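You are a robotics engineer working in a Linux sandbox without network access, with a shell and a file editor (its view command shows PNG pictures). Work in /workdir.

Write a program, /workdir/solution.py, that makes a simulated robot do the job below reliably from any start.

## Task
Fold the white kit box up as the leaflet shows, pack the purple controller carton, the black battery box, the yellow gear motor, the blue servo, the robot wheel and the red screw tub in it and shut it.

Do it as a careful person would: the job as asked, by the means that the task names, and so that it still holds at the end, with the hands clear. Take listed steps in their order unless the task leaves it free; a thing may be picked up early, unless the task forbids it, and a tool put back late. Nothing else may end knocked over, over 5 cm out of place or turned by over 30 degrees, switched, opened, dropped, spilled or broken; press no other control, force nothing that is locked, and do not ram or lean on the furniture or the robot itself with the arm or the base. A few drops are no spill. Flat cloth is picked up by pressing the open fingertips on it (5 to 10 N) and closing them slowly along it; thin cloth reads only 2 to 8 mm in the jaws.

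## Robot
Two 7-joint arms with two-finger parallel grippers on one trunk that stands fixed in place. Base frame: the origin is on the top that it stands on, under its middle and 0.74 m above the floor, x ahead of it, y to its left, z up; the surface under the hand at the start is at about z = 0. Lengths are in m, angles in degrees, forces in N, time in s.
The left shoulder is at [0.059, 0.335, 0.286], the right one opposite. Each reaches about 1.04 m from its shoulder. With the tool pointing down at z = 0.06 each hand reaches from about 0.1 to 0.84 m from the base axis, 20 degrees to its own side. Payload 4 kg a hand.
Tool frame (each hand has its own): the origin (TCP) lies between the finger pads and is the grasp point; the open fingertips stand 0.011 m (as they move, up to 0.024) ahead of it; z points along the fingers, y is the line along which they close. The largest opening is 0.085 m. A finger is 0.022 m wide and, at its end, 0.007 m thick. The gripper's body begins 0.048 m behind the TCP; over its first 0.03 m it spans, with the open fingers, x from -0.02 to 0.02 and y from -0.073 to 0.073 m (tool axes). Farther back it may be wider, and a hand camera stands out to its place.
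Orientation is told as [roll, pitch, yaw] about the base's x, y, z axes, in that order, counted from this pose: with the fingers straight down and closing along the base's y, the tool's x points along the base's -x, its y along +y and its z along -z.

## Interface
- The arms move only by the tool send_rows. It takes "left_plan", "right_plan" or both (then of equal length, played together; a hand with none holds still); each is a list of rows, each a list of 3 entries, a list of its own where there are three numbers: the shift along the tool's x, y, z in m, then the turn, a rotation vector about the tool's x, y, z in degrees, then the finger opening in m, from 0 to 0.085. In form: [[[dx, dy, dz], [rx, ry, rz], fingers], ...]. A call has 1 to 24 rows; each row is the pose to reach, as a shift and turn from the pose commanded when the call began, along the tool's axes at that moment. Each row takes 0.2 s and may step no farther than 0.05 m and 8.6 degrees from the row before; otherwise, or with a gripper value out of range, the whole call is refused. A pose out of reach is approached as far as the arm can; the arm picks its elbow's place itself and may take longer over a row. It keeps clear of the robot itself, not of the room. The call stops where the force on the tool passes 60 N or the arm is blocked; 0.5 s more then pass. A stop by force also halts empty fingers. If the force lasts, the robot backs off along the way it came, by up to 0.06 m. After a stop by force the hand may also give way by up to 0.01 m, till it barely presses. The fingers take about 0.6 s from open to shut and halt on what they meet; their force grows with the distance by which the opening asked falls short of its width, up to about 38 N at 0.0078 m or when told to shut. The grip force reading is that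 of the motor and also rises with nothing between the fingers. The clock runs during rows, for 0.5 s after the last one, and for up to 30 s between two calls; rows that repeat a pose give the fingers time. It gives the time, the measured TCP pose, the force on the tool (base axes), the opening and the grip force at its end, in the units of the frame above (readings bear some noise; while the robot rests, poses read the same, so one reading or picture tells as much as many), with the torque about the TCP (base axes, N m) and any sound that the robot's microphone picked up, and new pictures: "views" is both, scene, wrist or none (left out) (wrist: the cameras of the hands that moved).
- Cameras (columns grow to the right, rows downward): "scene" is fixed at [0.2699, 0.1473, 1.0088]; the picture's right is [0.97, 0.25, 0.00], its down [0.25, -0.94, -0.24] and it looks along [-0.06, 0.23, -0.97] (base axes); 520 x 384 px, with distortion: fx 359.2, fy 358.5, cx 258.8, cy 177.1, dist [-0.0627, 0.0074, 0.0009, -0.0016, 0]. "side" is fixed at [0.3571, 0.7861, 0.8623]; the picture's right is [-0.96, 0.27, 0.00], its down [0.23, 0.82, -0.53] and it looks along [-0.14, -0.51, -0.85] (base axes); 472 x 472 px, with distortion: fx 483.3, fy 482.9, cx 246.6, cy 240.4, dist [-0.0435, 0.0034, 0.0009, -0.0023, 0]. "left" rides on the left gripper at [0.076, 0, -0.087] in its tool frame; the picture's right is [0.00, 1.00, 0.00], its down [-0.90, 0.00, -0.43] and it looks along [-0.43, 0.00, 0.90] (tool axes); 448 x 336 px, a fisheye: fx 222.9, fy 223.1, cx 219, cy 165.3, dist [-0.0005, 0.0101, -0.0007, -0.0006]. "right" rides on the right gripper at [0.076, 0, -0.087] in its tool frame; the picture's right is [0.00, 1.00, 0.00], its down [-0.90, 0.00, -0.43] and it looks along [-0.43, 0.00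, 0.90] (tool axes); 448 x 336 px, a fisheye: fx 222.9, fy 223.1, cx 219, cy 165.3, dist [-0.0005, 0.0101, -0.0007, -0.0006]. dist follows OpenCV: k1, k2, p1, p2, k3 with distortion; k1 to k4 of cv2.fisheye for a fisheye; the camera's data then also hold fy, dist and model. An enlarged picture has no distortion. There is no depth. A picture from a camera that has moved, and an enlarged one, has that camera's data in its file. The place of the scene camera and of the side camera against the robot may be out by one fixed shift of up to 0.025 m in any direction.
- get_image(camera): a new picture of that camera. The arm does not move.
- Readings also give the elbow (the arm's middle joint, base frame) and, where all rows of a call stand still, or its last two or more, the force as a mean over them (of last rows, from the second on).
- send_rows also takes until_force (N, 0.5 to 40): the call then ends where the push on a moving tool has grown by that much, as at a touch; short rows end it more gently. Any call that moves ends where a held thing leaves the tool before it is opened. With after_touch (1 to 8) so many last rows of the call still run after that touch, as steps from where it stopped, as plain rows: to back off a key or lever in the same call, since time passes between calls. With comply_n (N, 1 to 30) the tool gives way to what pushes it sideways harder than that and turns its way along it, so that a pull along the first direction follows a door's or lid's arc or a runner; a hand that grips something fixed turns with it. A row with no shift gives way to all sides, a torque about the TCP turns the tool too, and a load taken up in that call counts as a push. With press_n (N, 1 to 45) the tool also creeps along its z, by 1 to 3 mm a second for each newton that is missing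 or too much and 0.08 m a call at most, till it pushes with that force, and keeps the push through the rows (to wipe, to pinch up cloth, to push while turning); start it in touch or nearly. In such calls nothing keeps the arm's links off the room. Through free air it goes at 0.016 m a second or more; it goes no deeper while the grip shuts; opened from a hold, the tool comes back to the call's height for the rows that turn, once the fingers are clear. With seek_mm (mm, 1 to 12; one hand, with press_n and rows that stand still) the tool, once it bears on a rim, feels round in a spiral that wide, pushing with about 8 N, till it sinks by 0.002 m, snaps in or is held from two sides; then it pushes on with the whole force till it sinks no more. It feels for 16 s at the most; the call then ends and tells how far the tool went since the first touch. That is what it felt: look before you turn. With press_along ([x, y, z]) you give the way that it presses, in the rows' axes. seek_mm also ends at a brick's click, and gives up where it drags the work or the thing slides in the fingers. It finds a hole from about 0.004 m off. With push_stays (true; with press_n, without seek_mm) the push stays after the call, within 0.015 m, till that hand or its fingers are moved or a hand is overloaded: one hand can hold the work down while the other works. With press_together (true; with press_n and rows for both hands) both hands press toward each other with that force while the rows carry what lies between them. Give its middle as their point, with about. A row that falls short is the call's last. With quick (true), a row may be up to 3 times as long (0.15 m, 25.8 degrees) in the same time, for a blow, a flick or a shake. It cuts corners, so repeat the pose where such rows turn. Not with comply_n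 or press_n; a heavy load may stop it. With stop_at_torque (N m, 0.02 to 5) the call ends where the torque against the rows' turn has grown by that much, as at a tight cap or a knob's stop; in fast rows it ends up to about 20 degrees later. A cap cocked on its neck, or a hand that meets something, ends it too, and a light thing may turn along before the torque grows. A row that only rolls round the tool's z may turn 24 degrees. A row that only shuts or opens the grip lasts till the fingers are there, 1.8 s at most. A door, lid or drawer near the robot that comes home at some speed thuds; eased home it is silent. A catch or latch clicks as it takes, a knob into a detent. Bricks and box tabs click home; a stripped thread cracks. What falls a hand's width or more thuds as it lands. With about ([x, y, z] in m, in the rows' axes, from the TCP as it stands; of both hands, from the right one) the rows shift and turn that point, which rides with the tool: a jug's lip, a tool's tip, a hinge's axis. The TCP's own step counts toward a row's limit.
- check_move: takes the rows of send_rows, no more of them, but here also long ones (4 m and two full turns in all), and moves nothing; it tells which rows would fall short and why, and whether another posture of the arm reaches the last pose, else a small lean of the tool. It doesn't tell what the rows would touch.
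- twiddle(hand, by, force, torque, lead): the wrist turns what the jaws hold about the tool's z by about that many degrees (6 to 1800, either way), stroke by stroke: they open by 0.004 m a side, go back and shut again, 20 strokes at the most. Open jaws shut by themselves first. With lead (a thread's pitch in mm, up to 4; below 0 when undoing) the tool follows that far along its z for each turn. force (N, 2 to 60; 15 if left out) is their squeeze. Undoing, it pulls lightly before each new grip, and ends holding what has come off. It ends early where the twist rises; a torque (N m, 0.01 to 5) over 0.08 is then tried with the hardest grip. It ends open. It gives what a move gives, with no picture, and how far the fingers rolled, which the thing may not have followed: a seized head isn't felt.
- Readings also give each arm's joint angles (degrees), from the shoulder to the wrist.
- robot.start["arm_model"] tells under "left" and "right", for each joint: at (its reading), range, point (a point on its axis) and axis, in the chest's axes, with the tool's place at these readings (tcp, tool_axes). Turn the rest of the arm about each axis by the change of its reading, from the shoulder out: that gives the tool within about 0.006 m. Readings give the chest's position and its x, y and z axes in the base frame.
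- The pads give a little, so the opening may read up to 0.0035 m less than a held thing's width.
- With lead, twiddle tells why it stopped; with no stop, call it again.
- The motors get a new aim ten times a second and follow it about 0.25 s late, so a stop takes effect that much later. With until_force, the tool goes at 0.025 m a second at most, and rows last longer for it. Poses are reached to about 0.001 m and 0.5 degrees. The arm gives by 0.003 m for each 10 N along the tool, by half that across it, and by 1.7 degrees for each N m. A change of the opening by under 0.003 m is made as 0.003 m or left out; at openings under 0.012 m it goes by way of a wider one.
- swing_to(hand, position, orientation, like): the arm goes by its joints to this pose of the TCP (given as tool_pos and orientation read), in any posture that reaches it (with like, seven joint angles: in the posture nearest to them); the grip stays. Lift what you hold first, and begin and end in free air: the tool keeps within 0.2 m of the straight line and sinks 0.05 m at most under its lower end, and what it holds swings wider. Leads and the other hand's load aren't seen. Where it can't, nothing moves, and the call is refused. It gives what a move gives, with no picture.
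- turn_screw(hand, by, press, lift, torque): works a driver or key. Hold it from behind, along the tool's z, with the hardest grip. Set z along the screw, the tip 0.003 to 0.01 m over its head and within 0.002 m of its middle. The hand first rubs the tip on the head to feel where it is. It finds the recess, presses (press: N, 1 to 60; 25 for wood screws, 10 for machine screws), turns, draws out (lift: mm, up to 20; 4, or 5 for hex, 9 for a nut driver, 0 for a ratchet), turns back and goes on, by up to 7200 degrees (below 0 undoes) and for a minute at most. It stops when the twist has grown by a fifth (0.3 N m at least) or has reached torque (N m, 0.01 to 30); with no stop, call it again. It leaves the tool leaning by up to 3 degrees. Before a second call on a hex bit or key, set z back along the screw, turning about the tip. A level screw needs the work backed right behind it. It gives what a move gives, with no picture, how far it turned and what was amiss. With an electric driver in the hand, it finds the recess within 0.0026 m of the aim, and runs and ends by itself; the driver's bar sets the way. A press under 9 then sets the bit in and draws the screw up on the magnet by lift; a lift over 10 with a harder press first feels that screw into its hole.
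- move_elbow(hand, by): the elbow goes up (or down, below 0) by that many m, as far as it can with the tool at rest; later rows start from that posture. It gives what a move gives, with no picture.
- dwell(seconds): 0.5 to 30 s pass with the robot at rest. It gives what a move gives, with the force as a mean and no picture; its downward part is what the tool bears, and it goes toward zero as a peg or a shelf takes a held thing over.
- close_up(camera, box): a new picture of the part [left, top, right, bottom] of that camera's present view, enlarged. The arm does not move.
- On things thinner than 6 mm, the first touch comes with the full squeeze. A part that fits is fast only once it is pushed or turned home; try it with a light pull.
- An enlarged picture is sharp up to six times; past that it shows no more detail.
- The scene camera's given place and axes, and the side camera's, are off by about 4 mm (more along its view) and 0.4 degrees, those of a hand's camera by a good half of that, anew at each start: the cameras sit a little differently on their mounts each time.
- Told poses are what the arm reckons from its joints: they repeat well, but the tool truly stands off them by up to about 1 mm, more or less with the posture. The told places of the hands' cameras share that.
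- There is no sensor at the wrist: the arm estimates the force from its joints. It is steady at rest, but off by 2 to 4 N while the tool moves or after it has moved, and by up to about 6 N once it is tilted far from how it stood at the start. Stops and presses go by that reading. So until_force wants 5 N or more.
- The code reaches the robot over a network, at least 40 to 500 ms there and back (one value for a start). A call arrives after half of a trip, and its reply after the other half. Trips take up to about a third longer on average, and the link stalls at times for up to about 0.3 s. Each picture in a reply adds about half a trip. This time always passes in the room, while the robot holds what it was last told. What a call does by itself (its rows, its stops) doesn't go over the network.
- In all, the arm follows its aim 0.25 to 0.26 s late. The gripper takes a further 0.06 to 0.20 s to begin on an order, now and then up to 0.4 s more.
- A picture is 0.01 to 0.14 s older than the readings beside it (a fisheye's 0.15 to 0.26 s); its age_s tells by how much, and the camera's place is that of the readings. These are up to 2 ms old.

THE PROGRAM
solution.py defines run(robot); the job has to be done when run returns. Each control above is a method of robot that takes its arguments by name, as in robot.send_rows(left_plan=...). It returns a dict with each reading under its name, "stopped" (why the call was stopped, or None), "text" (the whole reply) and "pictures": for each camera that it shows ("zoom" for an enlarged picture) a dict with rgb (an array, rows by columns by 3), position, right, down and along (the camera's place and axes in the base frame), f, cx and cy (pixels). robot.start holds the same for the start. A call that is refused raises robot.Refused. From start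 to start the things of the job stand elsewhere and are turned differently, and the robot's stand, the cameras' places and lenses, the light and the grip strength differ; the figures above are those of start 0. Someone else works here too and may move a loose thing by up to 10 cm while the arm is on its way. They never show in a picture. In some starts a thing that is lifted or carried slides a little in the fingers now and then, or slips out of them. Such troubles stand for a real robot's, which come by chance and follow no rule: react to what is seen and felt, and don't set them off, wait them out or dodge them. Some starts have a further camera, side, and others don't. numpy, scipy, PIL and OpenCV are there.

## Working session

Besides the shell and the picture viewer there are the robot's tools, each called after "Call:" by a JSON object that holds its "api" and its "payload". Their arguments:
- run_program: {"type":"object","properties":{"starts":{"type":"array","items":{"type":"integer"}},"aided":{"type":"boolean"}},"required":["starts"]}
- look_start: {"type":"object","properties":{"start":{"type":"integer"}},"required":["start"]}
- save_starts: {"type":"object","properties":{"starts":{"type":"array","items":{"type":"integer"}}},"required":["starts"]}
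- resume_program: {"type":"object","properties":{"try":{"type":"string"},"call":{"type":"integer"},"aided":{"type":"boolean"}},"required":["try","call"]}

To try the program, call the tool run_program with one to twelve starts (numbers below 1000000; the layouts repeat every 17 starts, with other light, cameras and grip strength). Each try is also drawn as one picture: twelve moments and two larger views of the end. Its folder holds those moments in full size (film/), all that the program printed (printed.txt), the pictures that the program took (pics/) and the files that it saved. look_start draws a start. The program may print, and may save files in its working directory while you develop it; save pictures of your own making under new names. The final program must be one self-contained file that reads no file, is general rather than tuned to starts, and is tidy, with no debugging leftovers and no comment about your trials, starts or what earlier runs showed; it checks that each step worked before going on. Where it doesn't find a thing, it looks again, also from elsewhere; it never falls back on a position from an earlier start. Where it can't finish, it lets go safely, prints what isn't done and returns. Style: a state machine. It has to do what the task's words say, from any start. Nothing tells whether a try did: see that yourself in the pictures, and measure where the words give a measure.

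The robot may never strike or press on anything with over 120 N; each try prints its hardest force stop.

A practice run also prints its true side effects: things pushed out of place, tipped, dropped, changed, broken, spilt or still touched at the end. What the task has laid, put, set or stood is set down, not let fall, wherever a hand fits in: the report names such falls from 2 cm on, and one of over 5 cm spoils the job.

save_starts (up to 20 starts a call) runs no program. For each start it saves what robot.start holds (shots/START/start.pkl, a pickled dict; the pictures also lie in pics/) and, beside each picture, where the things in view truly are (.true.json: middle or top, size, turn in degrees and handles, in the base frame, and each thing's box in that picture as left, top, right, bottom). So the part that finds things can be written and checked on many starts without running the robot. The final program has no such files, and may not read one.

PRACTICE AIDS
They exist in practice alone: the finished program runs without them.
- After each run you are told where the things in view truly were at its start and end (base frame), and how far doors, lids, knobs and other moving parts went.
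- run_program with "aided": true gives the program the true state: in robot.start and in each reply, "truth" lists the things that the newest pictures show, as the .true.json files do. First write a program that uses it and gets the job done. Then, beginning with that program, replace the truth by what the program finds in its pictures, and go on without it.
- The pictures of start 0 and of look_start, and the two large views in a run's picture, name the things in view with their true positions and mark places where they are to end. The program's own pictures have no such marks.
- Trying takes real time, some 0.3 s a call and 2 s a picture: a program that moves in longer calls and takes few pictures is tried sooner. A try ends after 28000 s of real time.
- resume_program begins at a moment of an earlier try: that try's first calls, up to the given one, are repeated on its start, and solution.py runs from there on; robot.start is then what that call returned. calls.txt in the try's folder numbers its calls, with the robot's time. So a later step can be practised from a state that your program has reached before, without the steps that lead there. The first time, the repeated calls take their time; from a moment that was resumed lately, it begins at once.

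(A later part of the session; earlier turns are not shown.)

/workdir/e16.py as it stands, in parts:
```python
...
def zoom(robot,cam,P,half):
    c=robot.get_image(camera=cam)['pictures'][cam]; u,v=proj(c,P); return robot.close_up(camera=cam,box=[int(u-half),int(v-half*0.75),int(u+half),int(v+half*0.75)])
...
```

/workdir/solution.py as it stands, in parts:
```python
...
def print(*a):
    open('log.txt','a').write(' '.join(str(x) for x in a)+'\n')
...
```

```bash
cd /workdir; ls v | head -50; ls pics | head
```

```text
a.png
b.png
blank.png
f12.png
f13.png
f5.png
feas0.png
feas12.png
feas5.png
items.pkl
layouts.png
m00.png
m01.png
m02.png
m03.png
m04.png
m05.png
m06.png
m07.png
m08.png
m09.png
m10.png
m11.png
m12.png
m13.png
m14.png
m15.png
m16.png
m17.png
m18.png
m19.png
m20.png
m21.png
m22.png
m23.png
m24.png
m25.png
m26.png
m27.png
m28.png
m29.png
m30.png
m31.png
m32.png
m33.png
m34.png
m35.png
m36.png
m37.png
m38.png
```

```bash
cd /workdir && cat build.py && python3 build.py && wc solution.py && awk 'length>120' solution.py | wc -l && python3 -m pyflakes solution.py 2>&1 | head; python3 - <<'E'
import ast,re,collections
src=open('/workdir/solution.py').read()
t=ast.parse(src)
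names=collections.Counter(re.findall(r'[A-Za-z_][A-Za-z_0-9]*',src))
defs=set()
for n in ast.walk(t):
    if isinstance(n,(ast.FunctionDef,ast.ClassDef)): defs.add(n.name)
    if isinstance(n,ast.Name) and isinstance(n.ctx,ast.Store): defs.add(n.id)
    if isinstance(n,ast.Attribute) and isinstance(n.ctx,ast.Store): defs.add(n.attr)
    if isinstance(n,ast.arg): defs.add(n.arg)
    if isinstance(n,ast.alias): defs.add(n.asname or n.name)
print([d for d in defs if names[d]<2])
E
grep -n -i "truth\|open(\|pickle\|debug\|start [0-9]\|run [0-9]\|trial\|layout" solution.py; sed -n 1,40p solution.py
```

```text
import glob,re
parts=[open(f).read().strip('\n') for f in sorted(glob.glob('/workdir/src/[1-5]*.py'))]
open('/workdir/solution.py','w').write(re.sub(r'\n{4,}','\n\n\n','\n\n\n'.join(parts))+'\n')
  2634  16116 139112 solution.py
0
python3.13: No module named pyflakes
['__call__', '__len__', '__getitem__', '__matmul__']
1492:                trial = frame.moved(*move)
1493:                score = self.score(shape, trial)
1495:                    best, frame, improved = score, trial, True
"""Folds the kit box up, packs the six things into it and shuts it.

The blank is a tree of panels whose place and creases are fitted to the pictures. Each step of the job is a set of
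strokes in the box's frame; a planner picks the hands, leans and elbows that have room, and the box is slid to where
there is some. The state machine at the end makes the steps one by one and looks at what each has done.
"""
import collections
import contextlib
import copy
import itertools
import re

import cv2
import numpy as np
from scipy import ndimage, sparse, spatial
from scipy.spatial.transform import Rotation

# ---------------------------------------------------------------- geometry

X, Y, Z = np.eye(3)
TOOL_DOWN = np.diag([-1.0, 1.0, -1.0])
HANDS = ("left", "right")
OTHER = {"left": "right", "right": "left"}


class Trouble(Exception):
    """A step did not work out."""


def vec(*values):
    return np.array(values, float)


def unit(v):
    return v / np.maximum(np.linalg.norm(v, axis=-1, keepdims=True), 1e-12)


def dot(a, b):
    return np.sum(a * b, -1)
```

```bash
cd /workdir && ls runs | head -20; ls runs/001*/pics runs/002*/pics 2>/dev/null | head -60; ls v | tail -40
```

```text
002_start13
003_start6
004_start1
005_start1
006_start1
007_start1
008_start1
009_start1
010_start1
011_start12
012_start12
012_start13
012_start5
013_start1
014_start1
015_start1
015_start14
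015_start3
016_start1
017_start1
runs/002_start13/pics:
000_left.json
000_left.png
000_right.json
000_right.png
000_scene.json
000_scene.png
000_side.json
000_side.png
001_zoom.json
001_zoom.png
002_zoom.json
002_zoom.png
003_zoom.json
003_zoom.png
004_zoom.json
004_zoom.png
005_right.json
005_right.png
006_side.json
006_side.png
m17.png
m18.png
m19.png
m20.png
m21.png
m22.png
m23.png
m24.png
m25.png
m26.png
m27.png
m28.png
m29.png
m30.png
m31.png
m32.png
m33.png
m34.png
m35.png
m36.png
m37.png
m38.png
m39.png
m40.png
m41.png
m42.png
m43.png
m44.png
m45.png
m46.png
m47.png
m48.png
m49.png
m50.png
m56.png
m61.png
m63.png
m73.png
m78.png
m80.png
```

```bash
cd /workdir && python3 - <<'E'
from PIL import Image
import glob
fs=sorted(glob.glob('runs/002_start13/pics/*zoom.png'))
ims=[Image.open(f).convert('RGB') for f in fs]
print([i.size for i in ims])
W=sum(i.size[0] for i in ims[:2]);H=max(i.size[1] for i in ims)
s=Image.new('RGB',(W,2*H))
for k,i in enumerate(ims[:4]): s.paste(i,((k%2)*ims[0].size[0],(k//2)*H))
s.thumbnail((1400,1400)); s.save('v/a.png')
E
ls runs/00[1-4]*/pics/*zoom.png | head -40
```

```text
[(520, 385), (520, 385), (520, 385), (520, 385)]
runs/002_start13/pics/001_zoom.png
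runs/002_start13/pics/002_zoom.png
runs/002_start13/pics/003_zoom.png
runs/002_start13/pics/004_zoom.png
runs/003_start6/pics/001_zoom.png
runs/003_start6/pics/002_zoom.png
runs/003_start6/pics/003_zoom.png
runs/003_start6/pics/004_zoom.png
runs/003_start6/pics/005_zoom.png
runs/003_start6/pics/006_zoom.png
runs/003_start6/pics/007_zoom.png
runs/003_start6/pics/008_zoom.png
```

View /workdir/v/a.png

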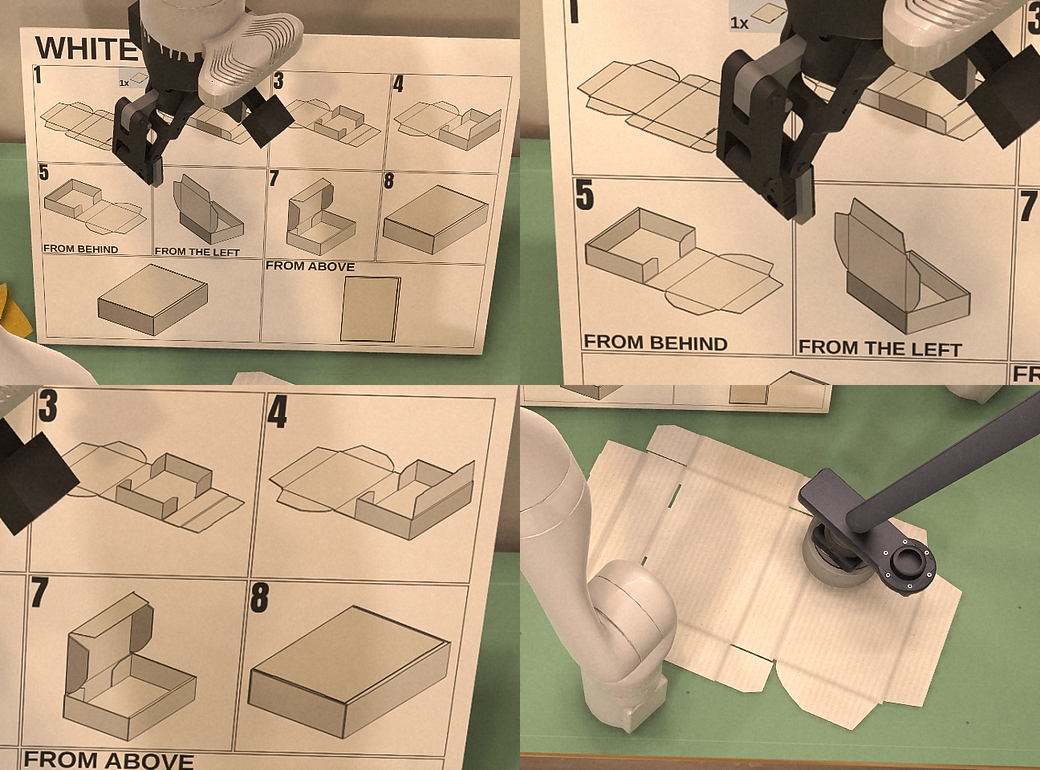

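Call:
{"api": "run_program", "payload": {"starts": [184,185,186,187,188,189,190,191,192,193,194,195]}}

```text
start 184: the program ran to its end; ended at 996 s after 453 calls; force stops 0; side effects: none; picture: runs/074_start184/film.png
truly, at the start (base frame, m): white kit box middle [0.274, 0.33, 0.001], turned 124.0 degrees; purple controller carton middle [0.538, 0.54, 0.013], turned -149.0 degrees; white kit box inside top [0.273, 0.33, 0.002], turned 124.0 degrees; black battery box middle [0.462, 0.496, 0.013], turned -152.0 degrees; yellow gear motor middle [0.501, 0.606, 0.014], turned -148.0 degrees; blue servo middle [0.425, 0.56, 0.012], turned -151.0 degrees; robot wheel middle [0.463, 0.672, 0.013], turned -147.0 degrees; red screw tub middle [0.386, 0.628, 0.014], turned -150.0 degrees; box leaflet middle [0.43, 0.055, 0.133], turned -137.0 degrees; goods tray middle [0.462, 0.584, 0.005], turned -150.0 degrees; white kit box right front ear middle [0.287, 0.493, 0.001], turned to -0.0 degrees (shut 90.0, open 0.0); white kit box inner wall middle [0.405, 0.419, 0.001], turned to -0.0 degrees (shut 90.0, open 0.0); white kit box left back ear middle [0.262, 0.169, 0.001], turned to 0.0 degrees (shut 90.0, open 0.0); white kit box left side middle [0.345, 0.225, 0.001], turned to 0.0 degrees (shut 90.0, open 0.0); white kit box wall top middle [0.382, 0.403, 0.001], turned to -0.0 degrees (shut 90.0, open 0.0); white kit box front wall middle [0.358, 0.387, 0.001], turned to -0.0 degrees (shut 90.0, open 0.0)
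truly, at the end (base frame, m): white kit box wall top middle [0.249, 0.15, 0.054], turned to 95.3 degrees (shut 90.0, open 0.0); white kit box lid flap middle [0.249, 0.156, 0.032], turned to 88.3 degrees (shut 90.0, open 0.0); white kit box front wall middle [0.248, 0.147, 0.028], turned to 89.5 degrees (shut 90.0, open 0.0); white kit box inner wall middle [0.249, 0.152, 0.028], turned to 83.9 degrees (shut 90.0, open 0.0); white kit box lid middle [0.25, 0.227, 0.054], turned to 91.6 degrees (shut 90.0, open 0.0); box leaflet middle [0.43, 0.055, 0.133], turned -137.0 degrees; white kit box left lid wing middle [0.153, 0.225, 0.034], turned to 92.6 degrees (shut 90.0, open 0.0); white kit box right side middle [0.351, 0.22, 0.028], turned to 89.7 degrees (shut 90.0, open 0.0); white kit box back wall middle [0.251, 0.297, 0.028], turned to 88.2 degrees (shut 90.0, open 0.0); white kit box left side middle [0.149, 0.224, 0.028], turned to 89.7 degrees (shut 90.0, open 0.0); goods tray middle [0.462, 0.584, 0.005], turned -150.0 degrees
truly, parts that move: white kit box right front ear turns from 90 (shut) to 0 (open) degrees: -0 at the start, -76.3 to 172 on the way, 89.6 at the end; white kit box inner wall turns from 90 (shut) to 0 (open) degrees: -0 at the start, -0 to 105.6 on the way, 83.9 at the end; white kit box left back ear turns from 90 (shut) to 0 (open) degrees: 0 at the start, -77.4 to 172 on the way, 95.1 at the end; white kit box left side turns from 90 (shut) to 0 (open) degrees: 0 at the start, 0 to 163.8 on the way, 89.7 at the end; white kit box wall top turns from 90 (shut) to 0 (open) degrees: -0 at the start, -0 to 96.1 on the way, 95.3 at the end; white kit box front wall turns from 90 (shut) to 0 (open) degrees: -0 at the start, -0 to 90.4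 on the way, 89.5 at the end; white kit box back wall turns from 90 (shut) to 0 (open) degrees: -0 at the start, -0.4 to 90.6 on the way, 88.2 at the end; white kit box left lid wing turns from 90 (shut) to 0 (open) degrees: 0 at the start, 0 to 172 on the way, 92.6 at the end
The box is folded, packed and shut.

start 185: the program ran to its end; ended at 860 s after 440 calls; force stops 0; side effects: none; picture: runs/074_start185/film.png
truly, at the start (base frame, m): white kit box middle [0.321, 0.37, 0.001], turned 144.0 degrees; purple controller carton middle [0.617, 0.6, 0.013], turned -147.0 degrees; white kit box inside top [0.32, 0.369, 0.002], turned 144.0 degrees; black battery box middle [0.542, 0.554, 0.013], turned -150.0 degrees; yellow gear motor middle [0.577, 0.665, 0.014], turned -146.0 degrees; blue servo middle [0.503, 0.617, 0.012], turned -149.0 degrees; robot wheel middle [0.536, 0.729, 0.013], turned -145.0 degrees; red screw tub middle [0.462, 0.683, 0.014], turned -148.0 degrees; box leaflet middle [0.44, 0.11, 0.133], turned -129.0 degrees; white kit box inner wall middle [0.414, 0.498, 0.001], turned to -0.0 degrees (shut 90.0, open 0.0); white kit box wall top middle [0.398, 0.475, 0.001], turned to -0.0 degrees (shut 90.0, open 0.0); goods tray middle [0.539, 0.642, 0.005], turned -148.0 degrees; white kit box front wall middle [0.381, 0.452, 0.001], turned to -0.0 degrees (shut 90.0, open 0.0); white kit box left lid wing middle [0.298, 0.137, 0.001], turned to 0.0 degrees (shut 90.0, open 0.0); white kit box left front ear middle [0.484, 0.377, 0.001], turned to -0.0 degrees (shut 90.0, open 0.0); white kit box right front ear middle [0.278, 0.527, 0.001], turned to -0.0 degrees (shut 90.0, open 0.0)
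truly, at the end (base frame, m): white kit box wall top middle [0.255, 0.256, 0.054], turned to 91.4 degrees (shut 90.0, open 0.0); white kit box lid flap middle [0.257, 0.261, 0.034], turned to 88.9 degrees (shut 90.0, open 0.0); white kit box front wall middle [0.254, 0.254, 0.028], turned to 89.5 degrees (shut 90.0, open 0.0); white kit box inner wall middle [0.256, 0.258, 0.028], turned to 87.8 degrees (shut 90.0, open 0.0); white kit box lid middle [0.288, 0.326, 0.055], turned to 90.9 degrees (shut 90.0, open 0.0); white kit box left lid wing middle [0.199, 0.364, 0.035], turned to 92.1 degrees (shut 90.0, open 0.0); white kit box back wall middle [0.318, 0.39, 0.028], turned to 88.1 degrees (shut 90.0, open 0.0); white kit box left side middle [0.194, 0.365, 0.028], turned to 89.4 degrees (shut 90.0, open 0.0); white kit box right side middle [0.377, 0.278, 0.028], turned to 90.0 degrees (shut 90.0, open 0.0); box leaflet middle [0.44, 0.11, 0.133], turned -129.0 degrees; goods tray middle [0.54, 0.642, 0.005], turned -148.0 degrees
truly, parts that move: white kit box inner wall turns from 90 (shut) to 0 (open) degrees: -0 at the start, -0.1 to 105.2 on the way, 87.8 at the end; white kit box wall top turns from 90 (shut) to 0 (open) degrees: -0 at the start, -0.1 to 91.6 on the way, 91.4 at the end; white kit box front wall turns from 90 (shut) to 0 (open) degrees: -0 at the start, -0 to 90.4 on the way, 89.5 at the end; white kit box left lid wing turns from 90 (shut) to 0 (open) degrees: 0 at the start, 0 to 172 on the way, 92.1 at the end; white kit box left front ear turns from 90 (shut) to 0 (open) degrees: -0 at the start, -67.5 to 172 on the way, 89.6 at the end; white kit box right front ear turns from 90 (shut) to 0 (open) degrees: -0 at the start, -76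 to 172 on the way, 89.6 at the end; white kit box back wall turns from 90 (shut) to 0 (open) degrees: -0 at the start, -0.7 to 90.6 on the way, 88.1 at the end; white kit box left back ear turns from 90 (shut) to 0 (open) degrees: 0 at the start, -67.6 to 172 on the way, 93.3 at the end
The box is folded, packed and shut.

start 186: the program ran to its end; ended at 1217 s after 533 calls; force stops 0; side effects: none; picture: runs/074_start186/film.png
truly, at the start (base frame, m): white kit box middle [0.209, 0.176, 0.001], turned 139.0 degrees; purple controller carton middle [0.471, 0.452, 0.013], turned -145.0 degrees; white kit box inside top [0.208, 0.175, 0.002], turned 139.0 degrees; black battery box middle [0.398, 0.403, 0.013], turned -148.0 degrees; yellow gear motor middle [0.428, 0.515, 0.014], turned -144.0 degrees; blue servo middle [0.356, 0.464, 0.012], turned -147.0 degrees; robot wheel middle [0.386, 0.578, 0.013], turned -143.0 degrees; red screw tub middle [0.313, 0.529, 0.014], turned -146.0 degrees; box leaflet middle [0.384, -0.043, 0.133], turned -135.0 degrees; white kit box left side middle [0.306, 0.093, 0.001], turned to 0.0 degrees (shut 90.0, open 0.0); goods tray middle [0.392, 0.49, 0.005], turned -146.0 degrees; white kit box left front ear middle [0.372, 0.17, 0.001], turned to -0.0 degrees (shut 90.0, open 0.0); white kit box left back ear middle [0.24, 0.017, 0.001], turned to 0.0 degrees (shut 90.0, open 0.0); white kit box front wall middle [0.275, 0.253, 0.001], turned to -0.0 degrees (shut 90.0, open 0.0); white kit box wall top middle [0.294, 0.275, 0.001], turned to -0.0 degrees (shut 90.0, open 0.0); white kit box back wall middle [0.143, 0.099, 0.001], turned to -0.0 degrees (shut 90.0, open 0.0)
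truly, at the end (base frame, m): white kit box middle [0.174, 0.13, 0.001], turned -52.0 degrees; white kit box inside top [0.175, 0.131, 0.002], turned -52.0 degrees; white kit box wall top middle [0.117, 0.086, 0.054], turned to 87.2 degrees (shut 90.0, open 0.0); white kit box lid flap middle [0.122, 0.09, 0.033], turned to 88.0 degrees (shut 90.0, open 0.0); white kit box front wall middle [0.115, 0.085, 0.028], turned to 89.5 degrees (shut 90.0, open 0.0); white kit box inner wall middle [0.119, 0.088, 0.028], turned to 92.0 degrees (shut 90.0, open 0.0); white kit box lid middle [0.179, 0.134, 0.055], turned to 91.8 degrees (shut 90.0, open 0.0); white kit box left lid wing middle [0.117, 0.208, 0.034], turned to 92.6 degrees (shut 90.0, open 0.0); white kit box left side middle [0.112, 0.211, 0.028], turned to 89.3 degrees (shut 90.0, open 0.0); white kit box right lid wing middle [0.234, 0.055, 0.034], turned to 92.5 degrees (shut 90.0, open 0.0); white kit box back wall middle [0.234, 0.177, 0.028], turned to 87.8 degrees (shut 90.0, open 0.0); white kit box right side middle [0.236, 0.05, 0.028], turned to 89.7 degrees (shut 90.0, open 0.0); white kit box left back ear middle [0.187, 0.232, 0.028], turned to 90.0 degrees (shut 90.0, open 0.0); box leaflet middle [0.387, -0.044, 0.133], turned -134.0 degrees; goods tray middle [0.392, 0.49, 0.005], turned -146.0 degrees; yellow polishing cloth middle [0.624, 0.309, 0.018], its own corners [[0.663, 0.242, 0.001], [0.733, 0.291, 0.007], [0.549, 0.353, 0.001], [0.529, 0.226, 0.001]], 29% lying open
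truly, parts that move: white kit box left side turns from 90 (shut) to 0 (open) degrees: 0 at the start, 0 to 165.6 on the way, 89.3 at the end; white kit box left front ear turns from 90 (shut) to 0 (open) degrees: -0 at the start, -76.9 to 172 on the way, 89.6 at the end; white kit box left back ear turns from 90 (shut) to 0 (open) degrees: 0 at the start, -82 to 172 on the way, 90 at the end; white kit box front wall turns from 90 (shut) to 0 (open) degrees: -0 at the start, -0 to 90.5 on the way, 89.5 at the end; white kit box wall top turns from 90 (shut) to 0 (open) degrees: -0 at the start, -0.1 to 88.9 on the way, 87.2 at the end; white kit box back wall turns from 90 (shut) to 0 (open) degrees: -0 at the start, -0.4 to 90.5 on the way, 87.8 at the end; white kit box left lid wing turns from 90 (shut) to 0 (open) degrees: 0 at the start, 0 to 172 on the way, 92.6 at the end; white kit box lid turns from 90 (shut) to 0 (open) degrees: 0 at the start, -0.8 to 91.8 on the way, 91.8 at the end
The box is folded, packed and shut.

start 187: the program ran to its end; ended at 1187 s after 590 calls; force stops 0; side effects: none; picture: runs/074_start187/film.png
truly, at the start (base frame, m): white kit box middle [0.23, 0.247, 0.001], turned 134.0 degrees; purple controller carton middle [0.495, 0.463, 0.013], turned -139.0 degrees; white kit box inside top [0.229, 0.246, 0.002], turned 134.0 degrees; black battery box middle [0.428, 0.405, 0.013], turned -142.0 degrees; yellow gear motor middle [0.446, 0.52, 0.014], turned -138.0 degrees; blue servo middle [0.38, 0.462, 0.012], turned -141.0 degrees; robot wheel middle [0.397, 0.578, 0.013], turned -137.0 degrees; red screw tub middle [0.33, 0.521, 0.014], turned -140.0 degrees; box leaflet middle [0.326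, -0.022, 0.133], turned -143.0 degrees; goods tray middle [0.413, 0.492, 0.005], turned -140.0 degrees; white kit box left side middle [0.319, 0.155, 0.001], turned to 0.0 degrees (shut 90.0, open 0.0); white kit box left back ear middle [0.246, 0.086, 0.001], turned to 0.0 degrees (shut 90.0, open 0.0); white kit box inner wall middle [0.345, 0.357, 0.001], turned to -0.0 degrees (shut 90.0, open 0.0); white kit box left front ear middle [0.392, 0.226, 0.001], turned to -0.0 degrees (shut 90.0, open 0.0); white kit box wall top middle [0.324, 0.337, 0.001], turned to -0.0 degrees (shut 90.0, open 0.0); white kit box right front ear middle [0.215, 0.409, 0.001], turned to -0.0 degrees (shut 90.0, open 0.0)
truly, at the end (base frame, m): white kit box middle [0.072, 0.165, 0.001], turned 93.0 degrees; white kit box wall top middle [0.144, 0.169, 0.054], turned to 88.3 degrees (shut 90.0, open 0.0); white kit box front wall middle [0.147, 0.169, 0.028], turned to 89.5 degrees (shut 90.0, open 0.0); white kit box lid flap middle [0.139, 0.169, 0.031], turned to 89.0 degrees (shut 90.0, open 0.0); white kit box inner wall middle [0.141, 0.169, 0.028], turned to 90.9 degrees (shut 90.0, open 0.0); white kit box lid middle [0.067, 0.165, 0.054], turned to 91.0 degrees (shut 90.0, open 0.0); white kit box left lid wing middle [0.075, 0.069, 0.033], turned to 92.6 degrees (shut 90.0, open 0.0); white kit box left side middle [0.076, 0.064, 0.028], turned to 89.7 degrees (shut 90.0, open 0.0); white kit box back wall middle [-0.003, 0.162, 0.028], turned to 89.1 degrees (shut 90.0, open 0.0); white kit box right side middle [0.067, 0.267, 0.028], turned to 89.2 degrees (shut 90.0, open 0.0); box leaflet middle [0.326, -0.022, 0.133], turned -143.0 degrees; goods tray middle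 [0.413, 0.492, 0.005], turned -140.0 degrees
truly, parts that move: white kit box left side turns from 90 (shut) to 0 (open) degrees: 0 at the start, 0 to 164.1 on the way, 89.7 at the end; white kit box left back ear turns from 90 (shut) to 0 (open) degrees: 0 at the start, -78.7 to 172 on the way, 89.6 at the end; white kit box inner wall turns from 90 (shut) to 0 (open) degrees: -0 at the start, -0 to 116.1 on the way, 90.9 at the end; white kit box left front ear turns from 90 (shut) to 0 (open) degrees: -0 at the start, -73.3 to 172 on the way, 89.6 at the end; white kit box wall top turns from 90 (shut) to 0 (open) degrees: -0 at the start, -0 to 91.1 on the way, 88.3 at the end; white kit box right front ear turns from 90 (shut) to 0 (open) degrees: -0 at the start, -73.8 to 172 on the way, 89.6 at the end; white kit box left lid wing turns from 90 (shut) to 0 (open) degrees: 0 at the start, 0 to 172 on the way, 92.6 at the end; white kit box back wall turns from 90 (shut) to 0 (open) degrees: -0 at the start, -0.4 to 90.5 on the way, 89.1 at the end
left side: stopped in row 10 (left hand): the arm was blocked (arm near the robot's body); the commanded pose is now the measured one
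The box is folded, packed and shut.

start 188: the program ran to its end; ended at 885 s after 519 calls; force stops 1, the hardest at 60 N; side effects: none; picture: runs/074_start188/film.png
truly, at the start (base frame, m): white kit box middle [0.31, 0.35, 0.001], turned 127.0 degrees; purple controller carton middle [0.607, 0.663, 0.013], turned -115.0 degrees; white kit box inside top [0.309, 0.349, 0.002], turned 127.0 degrees; black battery box middle [0.568, 0.584, 0.013], turned -118.0 degrees; yellow gear motor middle [0.539, 0.697, 0.014], turned -114.0 degrees; blue servo middle [0.502, 0.617, 0.012], turned -117.0 degrees; robot wheel middle [0.471, 0.73, 0.013], turned -113.0 degrees; red screw tub middle [0.432, 0.651, 0.014], turned -116.0 degrees; box leaflet middle [0.548, 0.109, 0.133], turned -137.0 degrees; goods tray middle [0.52, 0.657, 0.005], turned -116.0 degrees; white kit box left back ear middle [0.308, 0.188, 0.001], turned to 0.0 degrees (shut 90.0, open 0.0); white kit box right front ear middle [0.314, 0.513, 0.001], turned to -0.0 degrees (shut 90.0, open 0.0); white kit box inner wall middle [0.436, 0.447, 0.001], turned to -0.0 degrees (shut 90.0, open 0.0); white kit box left lid wing middle [0.222, 0.133, 0.001], turned to 0.0 degrees (shut 90.0, open 0.0); white kit box wall top middle [0.414, 0.429, 0.001], turned to -0.0 degrees (shut 90.0, open 0.0); white kit box left side middle [0.388, 0.249, 0.001], turned to 0.0 degrees (shut 90.0, open 0.0)
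truly, at the end (base frame, m): white kit box middle [0.401, 0.29, 0.001], turned 22.0 degrees; white kit box inside top [0.401, 0.291, 0.002], turned 22.0 degrees; white kit box wall top middle [0.428, 0.222, 0.054], turned to 96.0 degrees (shut 90.0, open 0.0); box leaflet middle [0.548, 0.109, 0.133], turned -137.0 degrees; white kit box lid flap middle [0.425, 0.228, 0.032], turned to 88.4 degrees (shut 90.0, open 0.0); white kit box front wall middle [0.428, 0.22, 0.028], turned to 89.5 degrees (shut 90.0, open 0.0); white kit box inner wall middle [0.427, 0.225, 0.027], turned to 83.2 degrees (shut 90.0, open 0.0); white kit box right front ear middle [0.494, 0.249, 0.027], turned to 89.6 degrees (shut 90.0, open 0.0); white kit box lid middle [0.399, 0.295, 0.054], turned to 91.5 degrees (shut 90.0, open 0.0); white kit box left lid wing middle [0.31, 0.256, 0.034], turned to 91.9 degrees (shut 90.0, open 0.0); white kit box right lid wing middle [0.491, 0.327, 0.034], turned to 91.5 degrees (shut 90.0, open 0.0); white kit box left side middle [0.307, 0.253, 0.028], turned to 89.8 degrees (shut 90.0, open 0.0); white kit box right side middle [0.495, 0.327, 0.028], turned to 89.8 degrees (shut 90.0, open 0.0); white kit box back wall middle [0.373, 0.36, 0.028], turned to 88.3 degrees (shut 90.0, open 0.0); goods tray middle [0.522, 0.657, 0.005], turned -116.0 degrees
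truly, parts that move: white kit box left back ear turns from 90 (shut) to 0 (open) degrees: 0 at the start, -75.2 to 172 on the way, 90.1 at the end; white kit box right front ear turns from 90 (shut) to 0 (open) degrees: -0 at the start, -75.3 to 172 on the way, 89.6 at the end; white kit box inner wall turns from 90 (shut) to 0 (open) degrees: -0 at the start, -0.1 to 104 on the way, 83.2 at the end; white kit box left lid wing turns from 90 (shut) to 0 (open) degrees: 0 at the start, 0 to 172 on the way, 91.9 at the end; white kit box wall top turns from 90 (shut) to 0 (open) degrees: -0 at the start, -0.1 to 97.4 on the way, 96 at the end; white kit box left side turns from 90 (shut) to 0 (open) degrees: 0 at the start, 0 to 163.6 on the way, 89.8 at the end; white kit box back wall turns from 90 (shut) to 0 (open) degrees: -0 at the start, -0.2 to 90.6 on the way, 88.3 at the end; white kit box lid turns from 90 (shut) to 0 (open) degrees: 0 at the start, -0.6 to 91.5 on the way, 91.5 at the end
The box is folded, packed and shut.

start 189: the program ran to its end; ended at 926 s after 436 calls; force stops 0; side effects: none; picture: runs/074_start189/film.png
truly, at the start (base frame, m): white kit box middle [0.327, 0.381, 0.001], turned 117.0 degrees; purple controller carton middle [0.62, 0.603, 0.013], turned -132.0 degrees; white kit box inside top [0.326, 0.381, 0.002], turned 117.0 degrees; black battery box middle [0.561, 0.539, 0.013], turned -135.0 degrees; yellow gear motor middle [0.564, 0.655, 0.014], turned -131.0 degrees; blue servo middle [0.506, 0.589, 0.012], turned -134.0 degrees; robot wheel middle [0.509, 0.706, 0.013], turned -130.0 degrees; red screw tub middle [0.449, 0.642, 0.014], turned -133.0 degrees; box leaflet middle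 [0.534, 0.149, 0.133], turned -132.0 degrees; white kit box front wall middle [0.417, 0.428, 0.001], turned to -0.0 degrees (shut 90.0, open 0.0); white kit box wall top middle [0.443, 0.441, 0.001], turned to -0.0 degrees (shut 90.0, open 0.0); white kit box inner wall middle [0.468, 0.454, 0.001], turned to -0.0 degrees (shut 90.0, open 0.0); white kit box right front ear middle [0.359, 0.541, 0.001], turned to -0.0 degrees (shut 90.0, open 0.0); white kit box right side middle [0.269, 0.494, 0.001], turned to 0.0 degrees (shut 90.0, open 0.0); white kit box left back ear middle [0.297, 0.222, 0.001], turned to 0.0 degrees (shut 90.0, open 0.0); white kit box left front ear middle [0.476, 0.315, 0.001], turned to -0.0 degrees (shut 90.0, open 0.0)
truly, at the end (base frame, m): white kit box wall top middle [0.264, 0.164, 0.054], turned to 93.4 degrees (shut 90.0, open 0.0); white kit box front wall middle [0.264, 0.161, 0.028], turned to 89.5 degrees (shut 90.0, open 0.0); white kit box lid flap middle [0.264, 0.169, 0.031], turned to 88.3 degrees (shut 90.0, open 0.0); white kit box inner wall middle [0.264, 0.166, 0.028], turned to 85.8 degrees (shut 90.0, open 0.0); white kit box lid middle [0.261, 0.241, 0.054], turned to 91.6 degrees (shut 90.0, open 0.0); white kit box right lid wing middle [0.358, 0.241, 0.033], turned to 92.5 degrees (shut 90.0, open 0.0); white kit box back wall middle [0.258, 0.311, 0.028], turned to 88.5 degrees (shut 90.0, open 0.0); white kit box left side middle [0.16, 0.232, 0.028], turned to 89.5 degrees (shut 90.0, open 0.0); white kit box right side middle [0.362, 0.24, 0.028], turned to 89.8 degrees (shut 90.0, open 0.0); box leaflet middle [0.534, 0.149, 0.133], turned -132.0 degrees; goods tray middle [0.535, 0.622, 0.005], turned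 -133.0 degrees
truly, parts that move: white kit box front wall turns from 90 (shut) to 0 (open) degrees: -0 at the start, -0.1 to 90.4 on the way, 89.5 at the end; white kit box wall top turns from 90 (shut) to 0 (open) degrees: -0 at the start, -0.1 to 94.8 on the way, 93.4 at the end; white kit box inner wall turns from 90 (shut) to 0 (open) degrees: -0 at the start, -0 to 107.2 on the way, 85.8 at the end; white kit box right front ear turns from 90 (shut) to 0 (open) degrees: -0 at the start, -77.9 to 172 on the way, 89.6 at the end; white kit box right side turns from 90 (shut) to 0 (open) degrees: 0 at the start, 0 to 165.8 on the way, 89.8 at the end; white kit box left back ear turns from 90 (shut) to 0 (open) degrees: 0 at the start, -67.6 to 172 on the way, 99.3 at the end; white kit box left front ear turns from 90 (shut) to 0 (open) degrees: -0 at the start, -67.2 to 172 on the way, 89.6 at the end; white kit box back wall turns from 90 (shut) to 0 (open) degrees: -0 at the start, -0.4 to 90.6 on the way, 88.5 at the end
The box is folded, packed and shut.

start 190: the program ran to its end; ended at 840 s after 438 calls; force stops 0; side effects: none; picture: runs/074_start190/film.png
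truly, at the start (base frame, m): white kit box middle [0.293, 0.362, 0.001], turned 130.0 degrees; purple controller carton middle [0.611, 0.609, 0.013], turned -147.0 degrees; white kit box inside top [0.292, 0.362, 0.002], turned 130.0 degrees; black battery box middle [0.536, 0.562, 0.013], turned -150.0 degrees; yellow gear motor middle [0.571, 0.673, 0.014], turned -146.0 degrees; blue servo middle [0.497, 0.625, 0.012], turned -149.0 degrees; robot wheel middle [0.531, 0.738, 0.013], turned -145.0 degrees; red screw tub middle [0.456, 0.691, 0.014], turned -148.0 degrees; box leaflet middle [0.509, 0.189, 0.133], turned -128.0 degrees; white kit box left back ear middle [0.297, 0.2, 0.001], turned to 0.0 degrees (shut 90.0, open 0.0); white kit box inner wall middle [0.414, 0.464, 0.001], turned to -0.0 degrees (shut 90.0, open 0.0); white kit box wall top middle [0.392, 0.446, 0.001], turned to -0.0 degrees (shut 90.0, open 0.0); white kit box left lid wing middle [0.214, 0.142, 0.001], turned to 0.0 degrees (shut 90.0, open 0.0); white kit box front wall middle [0.37, 0.427, 0.001], turned to -0.0 degrees (shut 90.0, open 0.0); white kit box right front ear middle [0.289, 0.525, 0.001], turned to -0.0 degrees (shut 90.0, open 0.0); white kit box left side middle [0.375, 0.265, 0.001], turned to 0.0 degrees (shut 90.0, open 0.0)
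truly, at the end (base frame, m): white kit box wall top middle [0.248, 0.22, 0.054], turned to 89.2 degrees (shut 90.0, open 0.0); white kit box lid flap middle [0.251, 0.225, 0.033], turned to 88.5 degrees (shut 90.0, open 0.0); white kit box front wall middle [0.246, 0.218, 0.028], turned to 89.5 degrees (shut 90.0, open 0.0); white kit box inner wall middle [0.249, 0.223, 0.028], turned to 90.0 degrees (shut 90.0, open 0.0); white kit box lid middle [0.292, 0.284, 0.055], turned to 91.4 degrees (shut 90.0, open 0.0); white kit box right lid wing middle [0.369, 0.225, 0.034], turned to 92.3 degrees (shut 90.0, open 0.0); white kit box left lid wing middle [0.211, 0.336, 0.034], turned to 92.3 degrees (shut 90.0, open 0.0); white kit box back wall middle [0.333, 0.341, 0.028], turned to 88.0 degrees (shut 90.0, open 0.0); white kit box right side middle [0.372, 0.221, 0.028], turned to 89.8 degrees (shut 90.0, open 0.0); white kit box left side middle [0.206, 0.338, 0.028], turned to 89.3 degrees (shut 90.0, open 0.0); box leaflet middle [0.509, 0.189, 0.133], turned -128.0 degrees; goods tray middle [0.533, 0.65, 0.005], turned -148.0 degrees; yellow polishing cloth middle [0.766, 0.45, 0.018], its own corners [[0.804, 0.384, 0.001], [0.874, 0.433, 0.007], [0.69, 0.494, 0.001], [0.671, 0.368, 0.001]], 29% lying open
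truly, parts that move: white kit box left back ear turns from 90 (shut) to 0 (open) degrees: 0 at the start, -76.6 to 172 on the way, 92.9 at the end; white kit box inner wall turns from 90 (shut) to 0 (open) degrees: -0 at the start, -0.1 to 105.3 on the way, 90 at the end; white kit box wall top turns from 90 (shut) to 0 (open) degrees: -0 at the start, -0.1 to 90.5 on the way, 89.2 at the end; white kit box left lid wing turns from 90 (shut) to 0 (open) degrees: 0 at the start, 0 to 172 on the way, 92.3 at the end; white kit box front wall turns from 90 (shut) to 0 (open) degrees: -0 at the start, -0 to 90.5 on the way, 89.5 at the end; white kit box right front ear turns from 90 (shut) to 0 (open) degrees: -0 at the start, -75.5 to 172 on the way, 89.6 at the end; white kit box left side turns from 90 (shut) to 0 (open) degrees: 0 at the start, 0 to 163.7 on the way, 89.3 at the end; white kit box back wall turns from 90 (shut) to 0 (open) degrees: -0 at the start, -0.4 to 90.5 on the way, 88 at the end
The box is folded, packed and shut.

start 191: the program ran to its end; ended at 1038 s after 511 calls; force stops 0; side effects: none; picture: runs/074_start191/film.png
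truly, at the start (base frame, m): white kit box middle [0.298, 0.37, 0.001], turned 110.0 degrees; purple controller carton middle [0.619, 0.601, 0.013], turned -140.0 degrees; white kit box inside top [0.296, 0.37, 0.002], turned 110.0 degrees; black battery box middle [0.551, 0.546, 0.013], turned -143.0 degrees; yellow gear motor middle [0.572, 0.661, 0.014], turned -139.0 degrees; blue servo middle [0.504, 0.604, 0.012], turned -142.0 degrees; robot wheel middle [0.524, 0.72, 0.013], turned -138.0 degrees; red screw tub middle [0.456, 0.665, 0.014], turned -141.0 degrees; box leaflet middle [0.499, 0.135, 0.133], turned -122.0 degrees; white kit box right front ear middle [0.351, 0.524, 0.001], turned to -0.0 degrees (shut 90.0, open 0.0); white kit box left side middle [0.34, 0.25, 0.001], turned to 0.0 degrees (shut 90.0, open 0.0); white kit box left back ear middle [0.245, 0.216, 0.001], turned to 0.0 degrees (shut 90.0, open 0.0); white kit box right side middle [0.255, 0.49, 0.001], turned to 0.0 degrees (shut 90.0, open 0.0); white kit box wall top middle [0.42, 0.413, 0.001], turned to -0.0 degrees (shut 90.0, open 0.0); white kit box inner wall middle [0.447, 0.423, 0.001], turned to -0.0 degrees (shut 90.0, open 0.0); white kit box front wall middle [0.393, 0.404, 0.001], turned to -0.0 degrees (shut 90.0, open 0.0)
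truly, at the end (base frame, m): white kit box wall top middle [0.245, 0.173, 0.054], turned to 89.0 degrees (shut 90.0, open 0.0); white kit box front wall middle [0.244, 0.171, 0.028], turned to 89.5 degrees (shut 90.0, open 0.0); white kit box lid flap middle [0.248, 0.178, 0.029], turned to 88.6 degrees (shut 90.0, open 0.0); white kit box inner wall middle [0.247, 0.176, 0.028], turned to 90.3 degrees (shut 90.0, open 0.0); white kit box lid middle [0.279, 0.242, 0.053], turned to 91.5 degrees (shut 90.0, open 0.0); white kit box left lid wing middle [0.19, 0.282, 0.032], turned to 92.0 degrees (shut 90.0, open 0.0); white kit box right lid wing middle [0.364, 0.198, 0.032], turned to 91.9 degrees (shut 90.0, open 0.0); white kit box left side middle [0.185, 0.283, 0.028], turned to 89.3 degrees (shut 90.0, open 0.0); white kit box back wall middle [0.309, 0.306, 0.028], turned to 89.3 degrees (shut 90.0, open 0.0); white kit box right side middle [0.368, 0.195, 0.028], turned to 89.9 degrees (shut 90.0, open 0.0); box leaflet middle [0.499, 0.135, 0.133], turned -122.0 degrees; goods tray middle [0.538, 0.633, 0.005], turned -141.0 degrees
truly, parts that move: white kit box right front ear turns from 90 (shut) to 0 (open) degrees: -0 at the start, -77.2 to 172 on the way, 89.6 at the end; white kit box left side turns from 90 (shut) to 0 (open) degrees: 0 at the start, 0 to 164.1 on the way, 89.3 at the end; white kit box left back ear turns from 90 (shut) to 0 (open) degrees: 0 at the start, -79.1 to 172 on the way, 90 at the end; white kit box right side turns from 90 (shut) to 0 (open) degrees: 0 at the start, 0 to 165.6 on the way, 89.9 at the end; white kit box wall top turns from 90 (shut) to 0 (open) degrees: -0 at the start, -0 to 93.3 on the way, 89 at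 the end; white kit box inner wall turns from 90 (shut) to 0 (open) degrees: -0 at the start, -0 to 118.2 on the way, 90.3 at the end; white kit box front wall turns from 90 (shut) to 0 (open) degrees: -0 at the start, -0 to 90.3 on the way, 89.5 at the end; white kit box back wall turns from 90 (shut) to 0 (open) degrees: -0 at the start, -0.3 to 90.5 on the way, 89.3 at the end
The box is folded, packed and shut.

start 192: the program ran to its end; ended at 1292 s after 631 calls; force stops 0; side effects: none; picture: runs/074_start192/film.png
truly, at the start (base frame, m): white kit box middle [0.138, 0.11, 0.001], turned 126.0 degrees; purple controller carton middle [0.389, 0.397, 0.013], turned -139.0 degrees; white kit box inside top [0.137, 0.109, 0.002], turned 126.0 degrees; black battery box middle [0.322, 0.341, 0.013], turned -142.0 degrees; yellow gear motor middle [0.34, 0.456, 0.014], turned -138.0 degrees; blue servo middle [0.274, 0.397, 0.012], turned -141.0 degrees; robot wheel middle [0.291, 0.514, 0.013], turned -137.0 degrees; red screw tub middle [0.224, 0.457, 0.014], turned -140.0 degrees; box leaflet middle [0.319, -0.067, 0.133], turned -143.0 degrees; white kit box left front ear middle [0.295, 0.067, 0.001], turned to -0.0 degrees (shut 90.0, open 0.0); white kit box left side middle [0.213, 0.007, 0.001], turned to 0.0 degrees (shut 90.0, open 0.0); white kit box wall top middle [0.243, 0.186, 0.001], turned to -0.0 degrees (shut 90.0, open 0.0); white kit box inner wall middle [0.266, 0.203, 0.001], turned to -0.0 degrees (shut 90.0, open 0.0); white kit box front wall middle [0.22, 0.169, 0.001], turned to -0.0 degrees (shut 90.0, open 0.0); goods tray middle [0.307, 0.427, 0.005], turned -140.0 degrees; white kit box left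 back ear middle [0.131, -0.052, 0.001], turned to 0.0 degrees (shut 90.0, open 0.0)
truly, at the end (base frame, m): white kit box middle [-0.001, 0.163, 0.001], turned 81.0 degrees; white kit box wall top middle [0.07, 0.151, 0.054], turned to 82.9 degrees (shut 90.0, open 0.0); white kit box lid flap middle [0.064, 0.152, 0.036], turned to 89.4 degrees (shut 90.0, open 0.0); white kit box front wall middle [0.073, 0.151, 0.028], turned to 89.5 degrees (shut 90.0, open 0.0); white kit box inner wall middle [0.068, 0.152, 0.029], turned to 96.3 degrees (shut 90.0, open 0.0); white kit box left front ear middle [0.059, 0.08, 0.028], turned to 89.6 degrees (shut 90.0, open 0.0); white kit box lid middle [-0.007, 0.164, 0.056], turned to 90.2 degrees (shut 90.0, open 0.0); white kit box right lid wing middle [0.013, 0.259, 0.036], turned to 91.7 degrees (shut 90.0, open 0.0); white kit box left lid wing middle [-0.018, 0.067, 0.036], turned to 91.8 degrees (shut 90.0, open 0.0); white kit box back wall middle [-0.076, 0.175, 0.028], turned to 87.8 degrees (shut 90.0, open 0.0); white kit box right side middle [0.015, 0.263, 0.028], turned to 89.1 degrees (shut 90.0, open 0.0); white kit box left side middle [-0.017, 0.063, 0.028], turned to 89.4 degrees (shut 90.0, open 0.0); box leaflet middle [0.319, -0.067, 0.133], turned -143.0 degrees; goods tray middle [0.307, 0.427, 0.005], turned -140.0 degrees
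truly, parts that move: white kit box left front ear turns from 90 (shut) to 0 (open) degrees: -0 at the start, -76.3 to 172 on the way, 89.6 at the end; white kit box left side turns from 90 (shut) to 0 (open) degrees: 0 at the start, 0 to 165.2 on the way, 89.4 at the end; white kit box wall top turns from 90 (shut) to 0 (open) degrees: -0 at the start, -0 to 90.1 on the way, 82.9 at the end; white kit box inner wall turns from 90 (shut) to 0 (open) degrees: -0 at the start, -0 to 124.8 on the way, 96.3 at the end; white kit box front wall turns from 90 (shut) to 0 (open) degrees: -0 at the start, -0 to 90.5 on the way, 89.5 at the end; white kit box left back ear turns from 90 (shut) to 0 (open) degrees: 0 at the start, -82 to 172 on the way, 91.7 at the end; white kit box back wall turns from 90 (shut) to 0 (open) degrees: -0 at the start, -0.7 to 90.5 on the way, 87.8 at the end; white kit box left lid wing turns from 90 (shut) to 0 (open) degrees: 0 at the start, 0 to 172 on the way, 91.8 at the end
The box is folded, packed and shut.

start 193: the program ran to its end; ended at 916 s after 470 calls; force stops 0; side effects: none; picture: runs/074_start193/film.png
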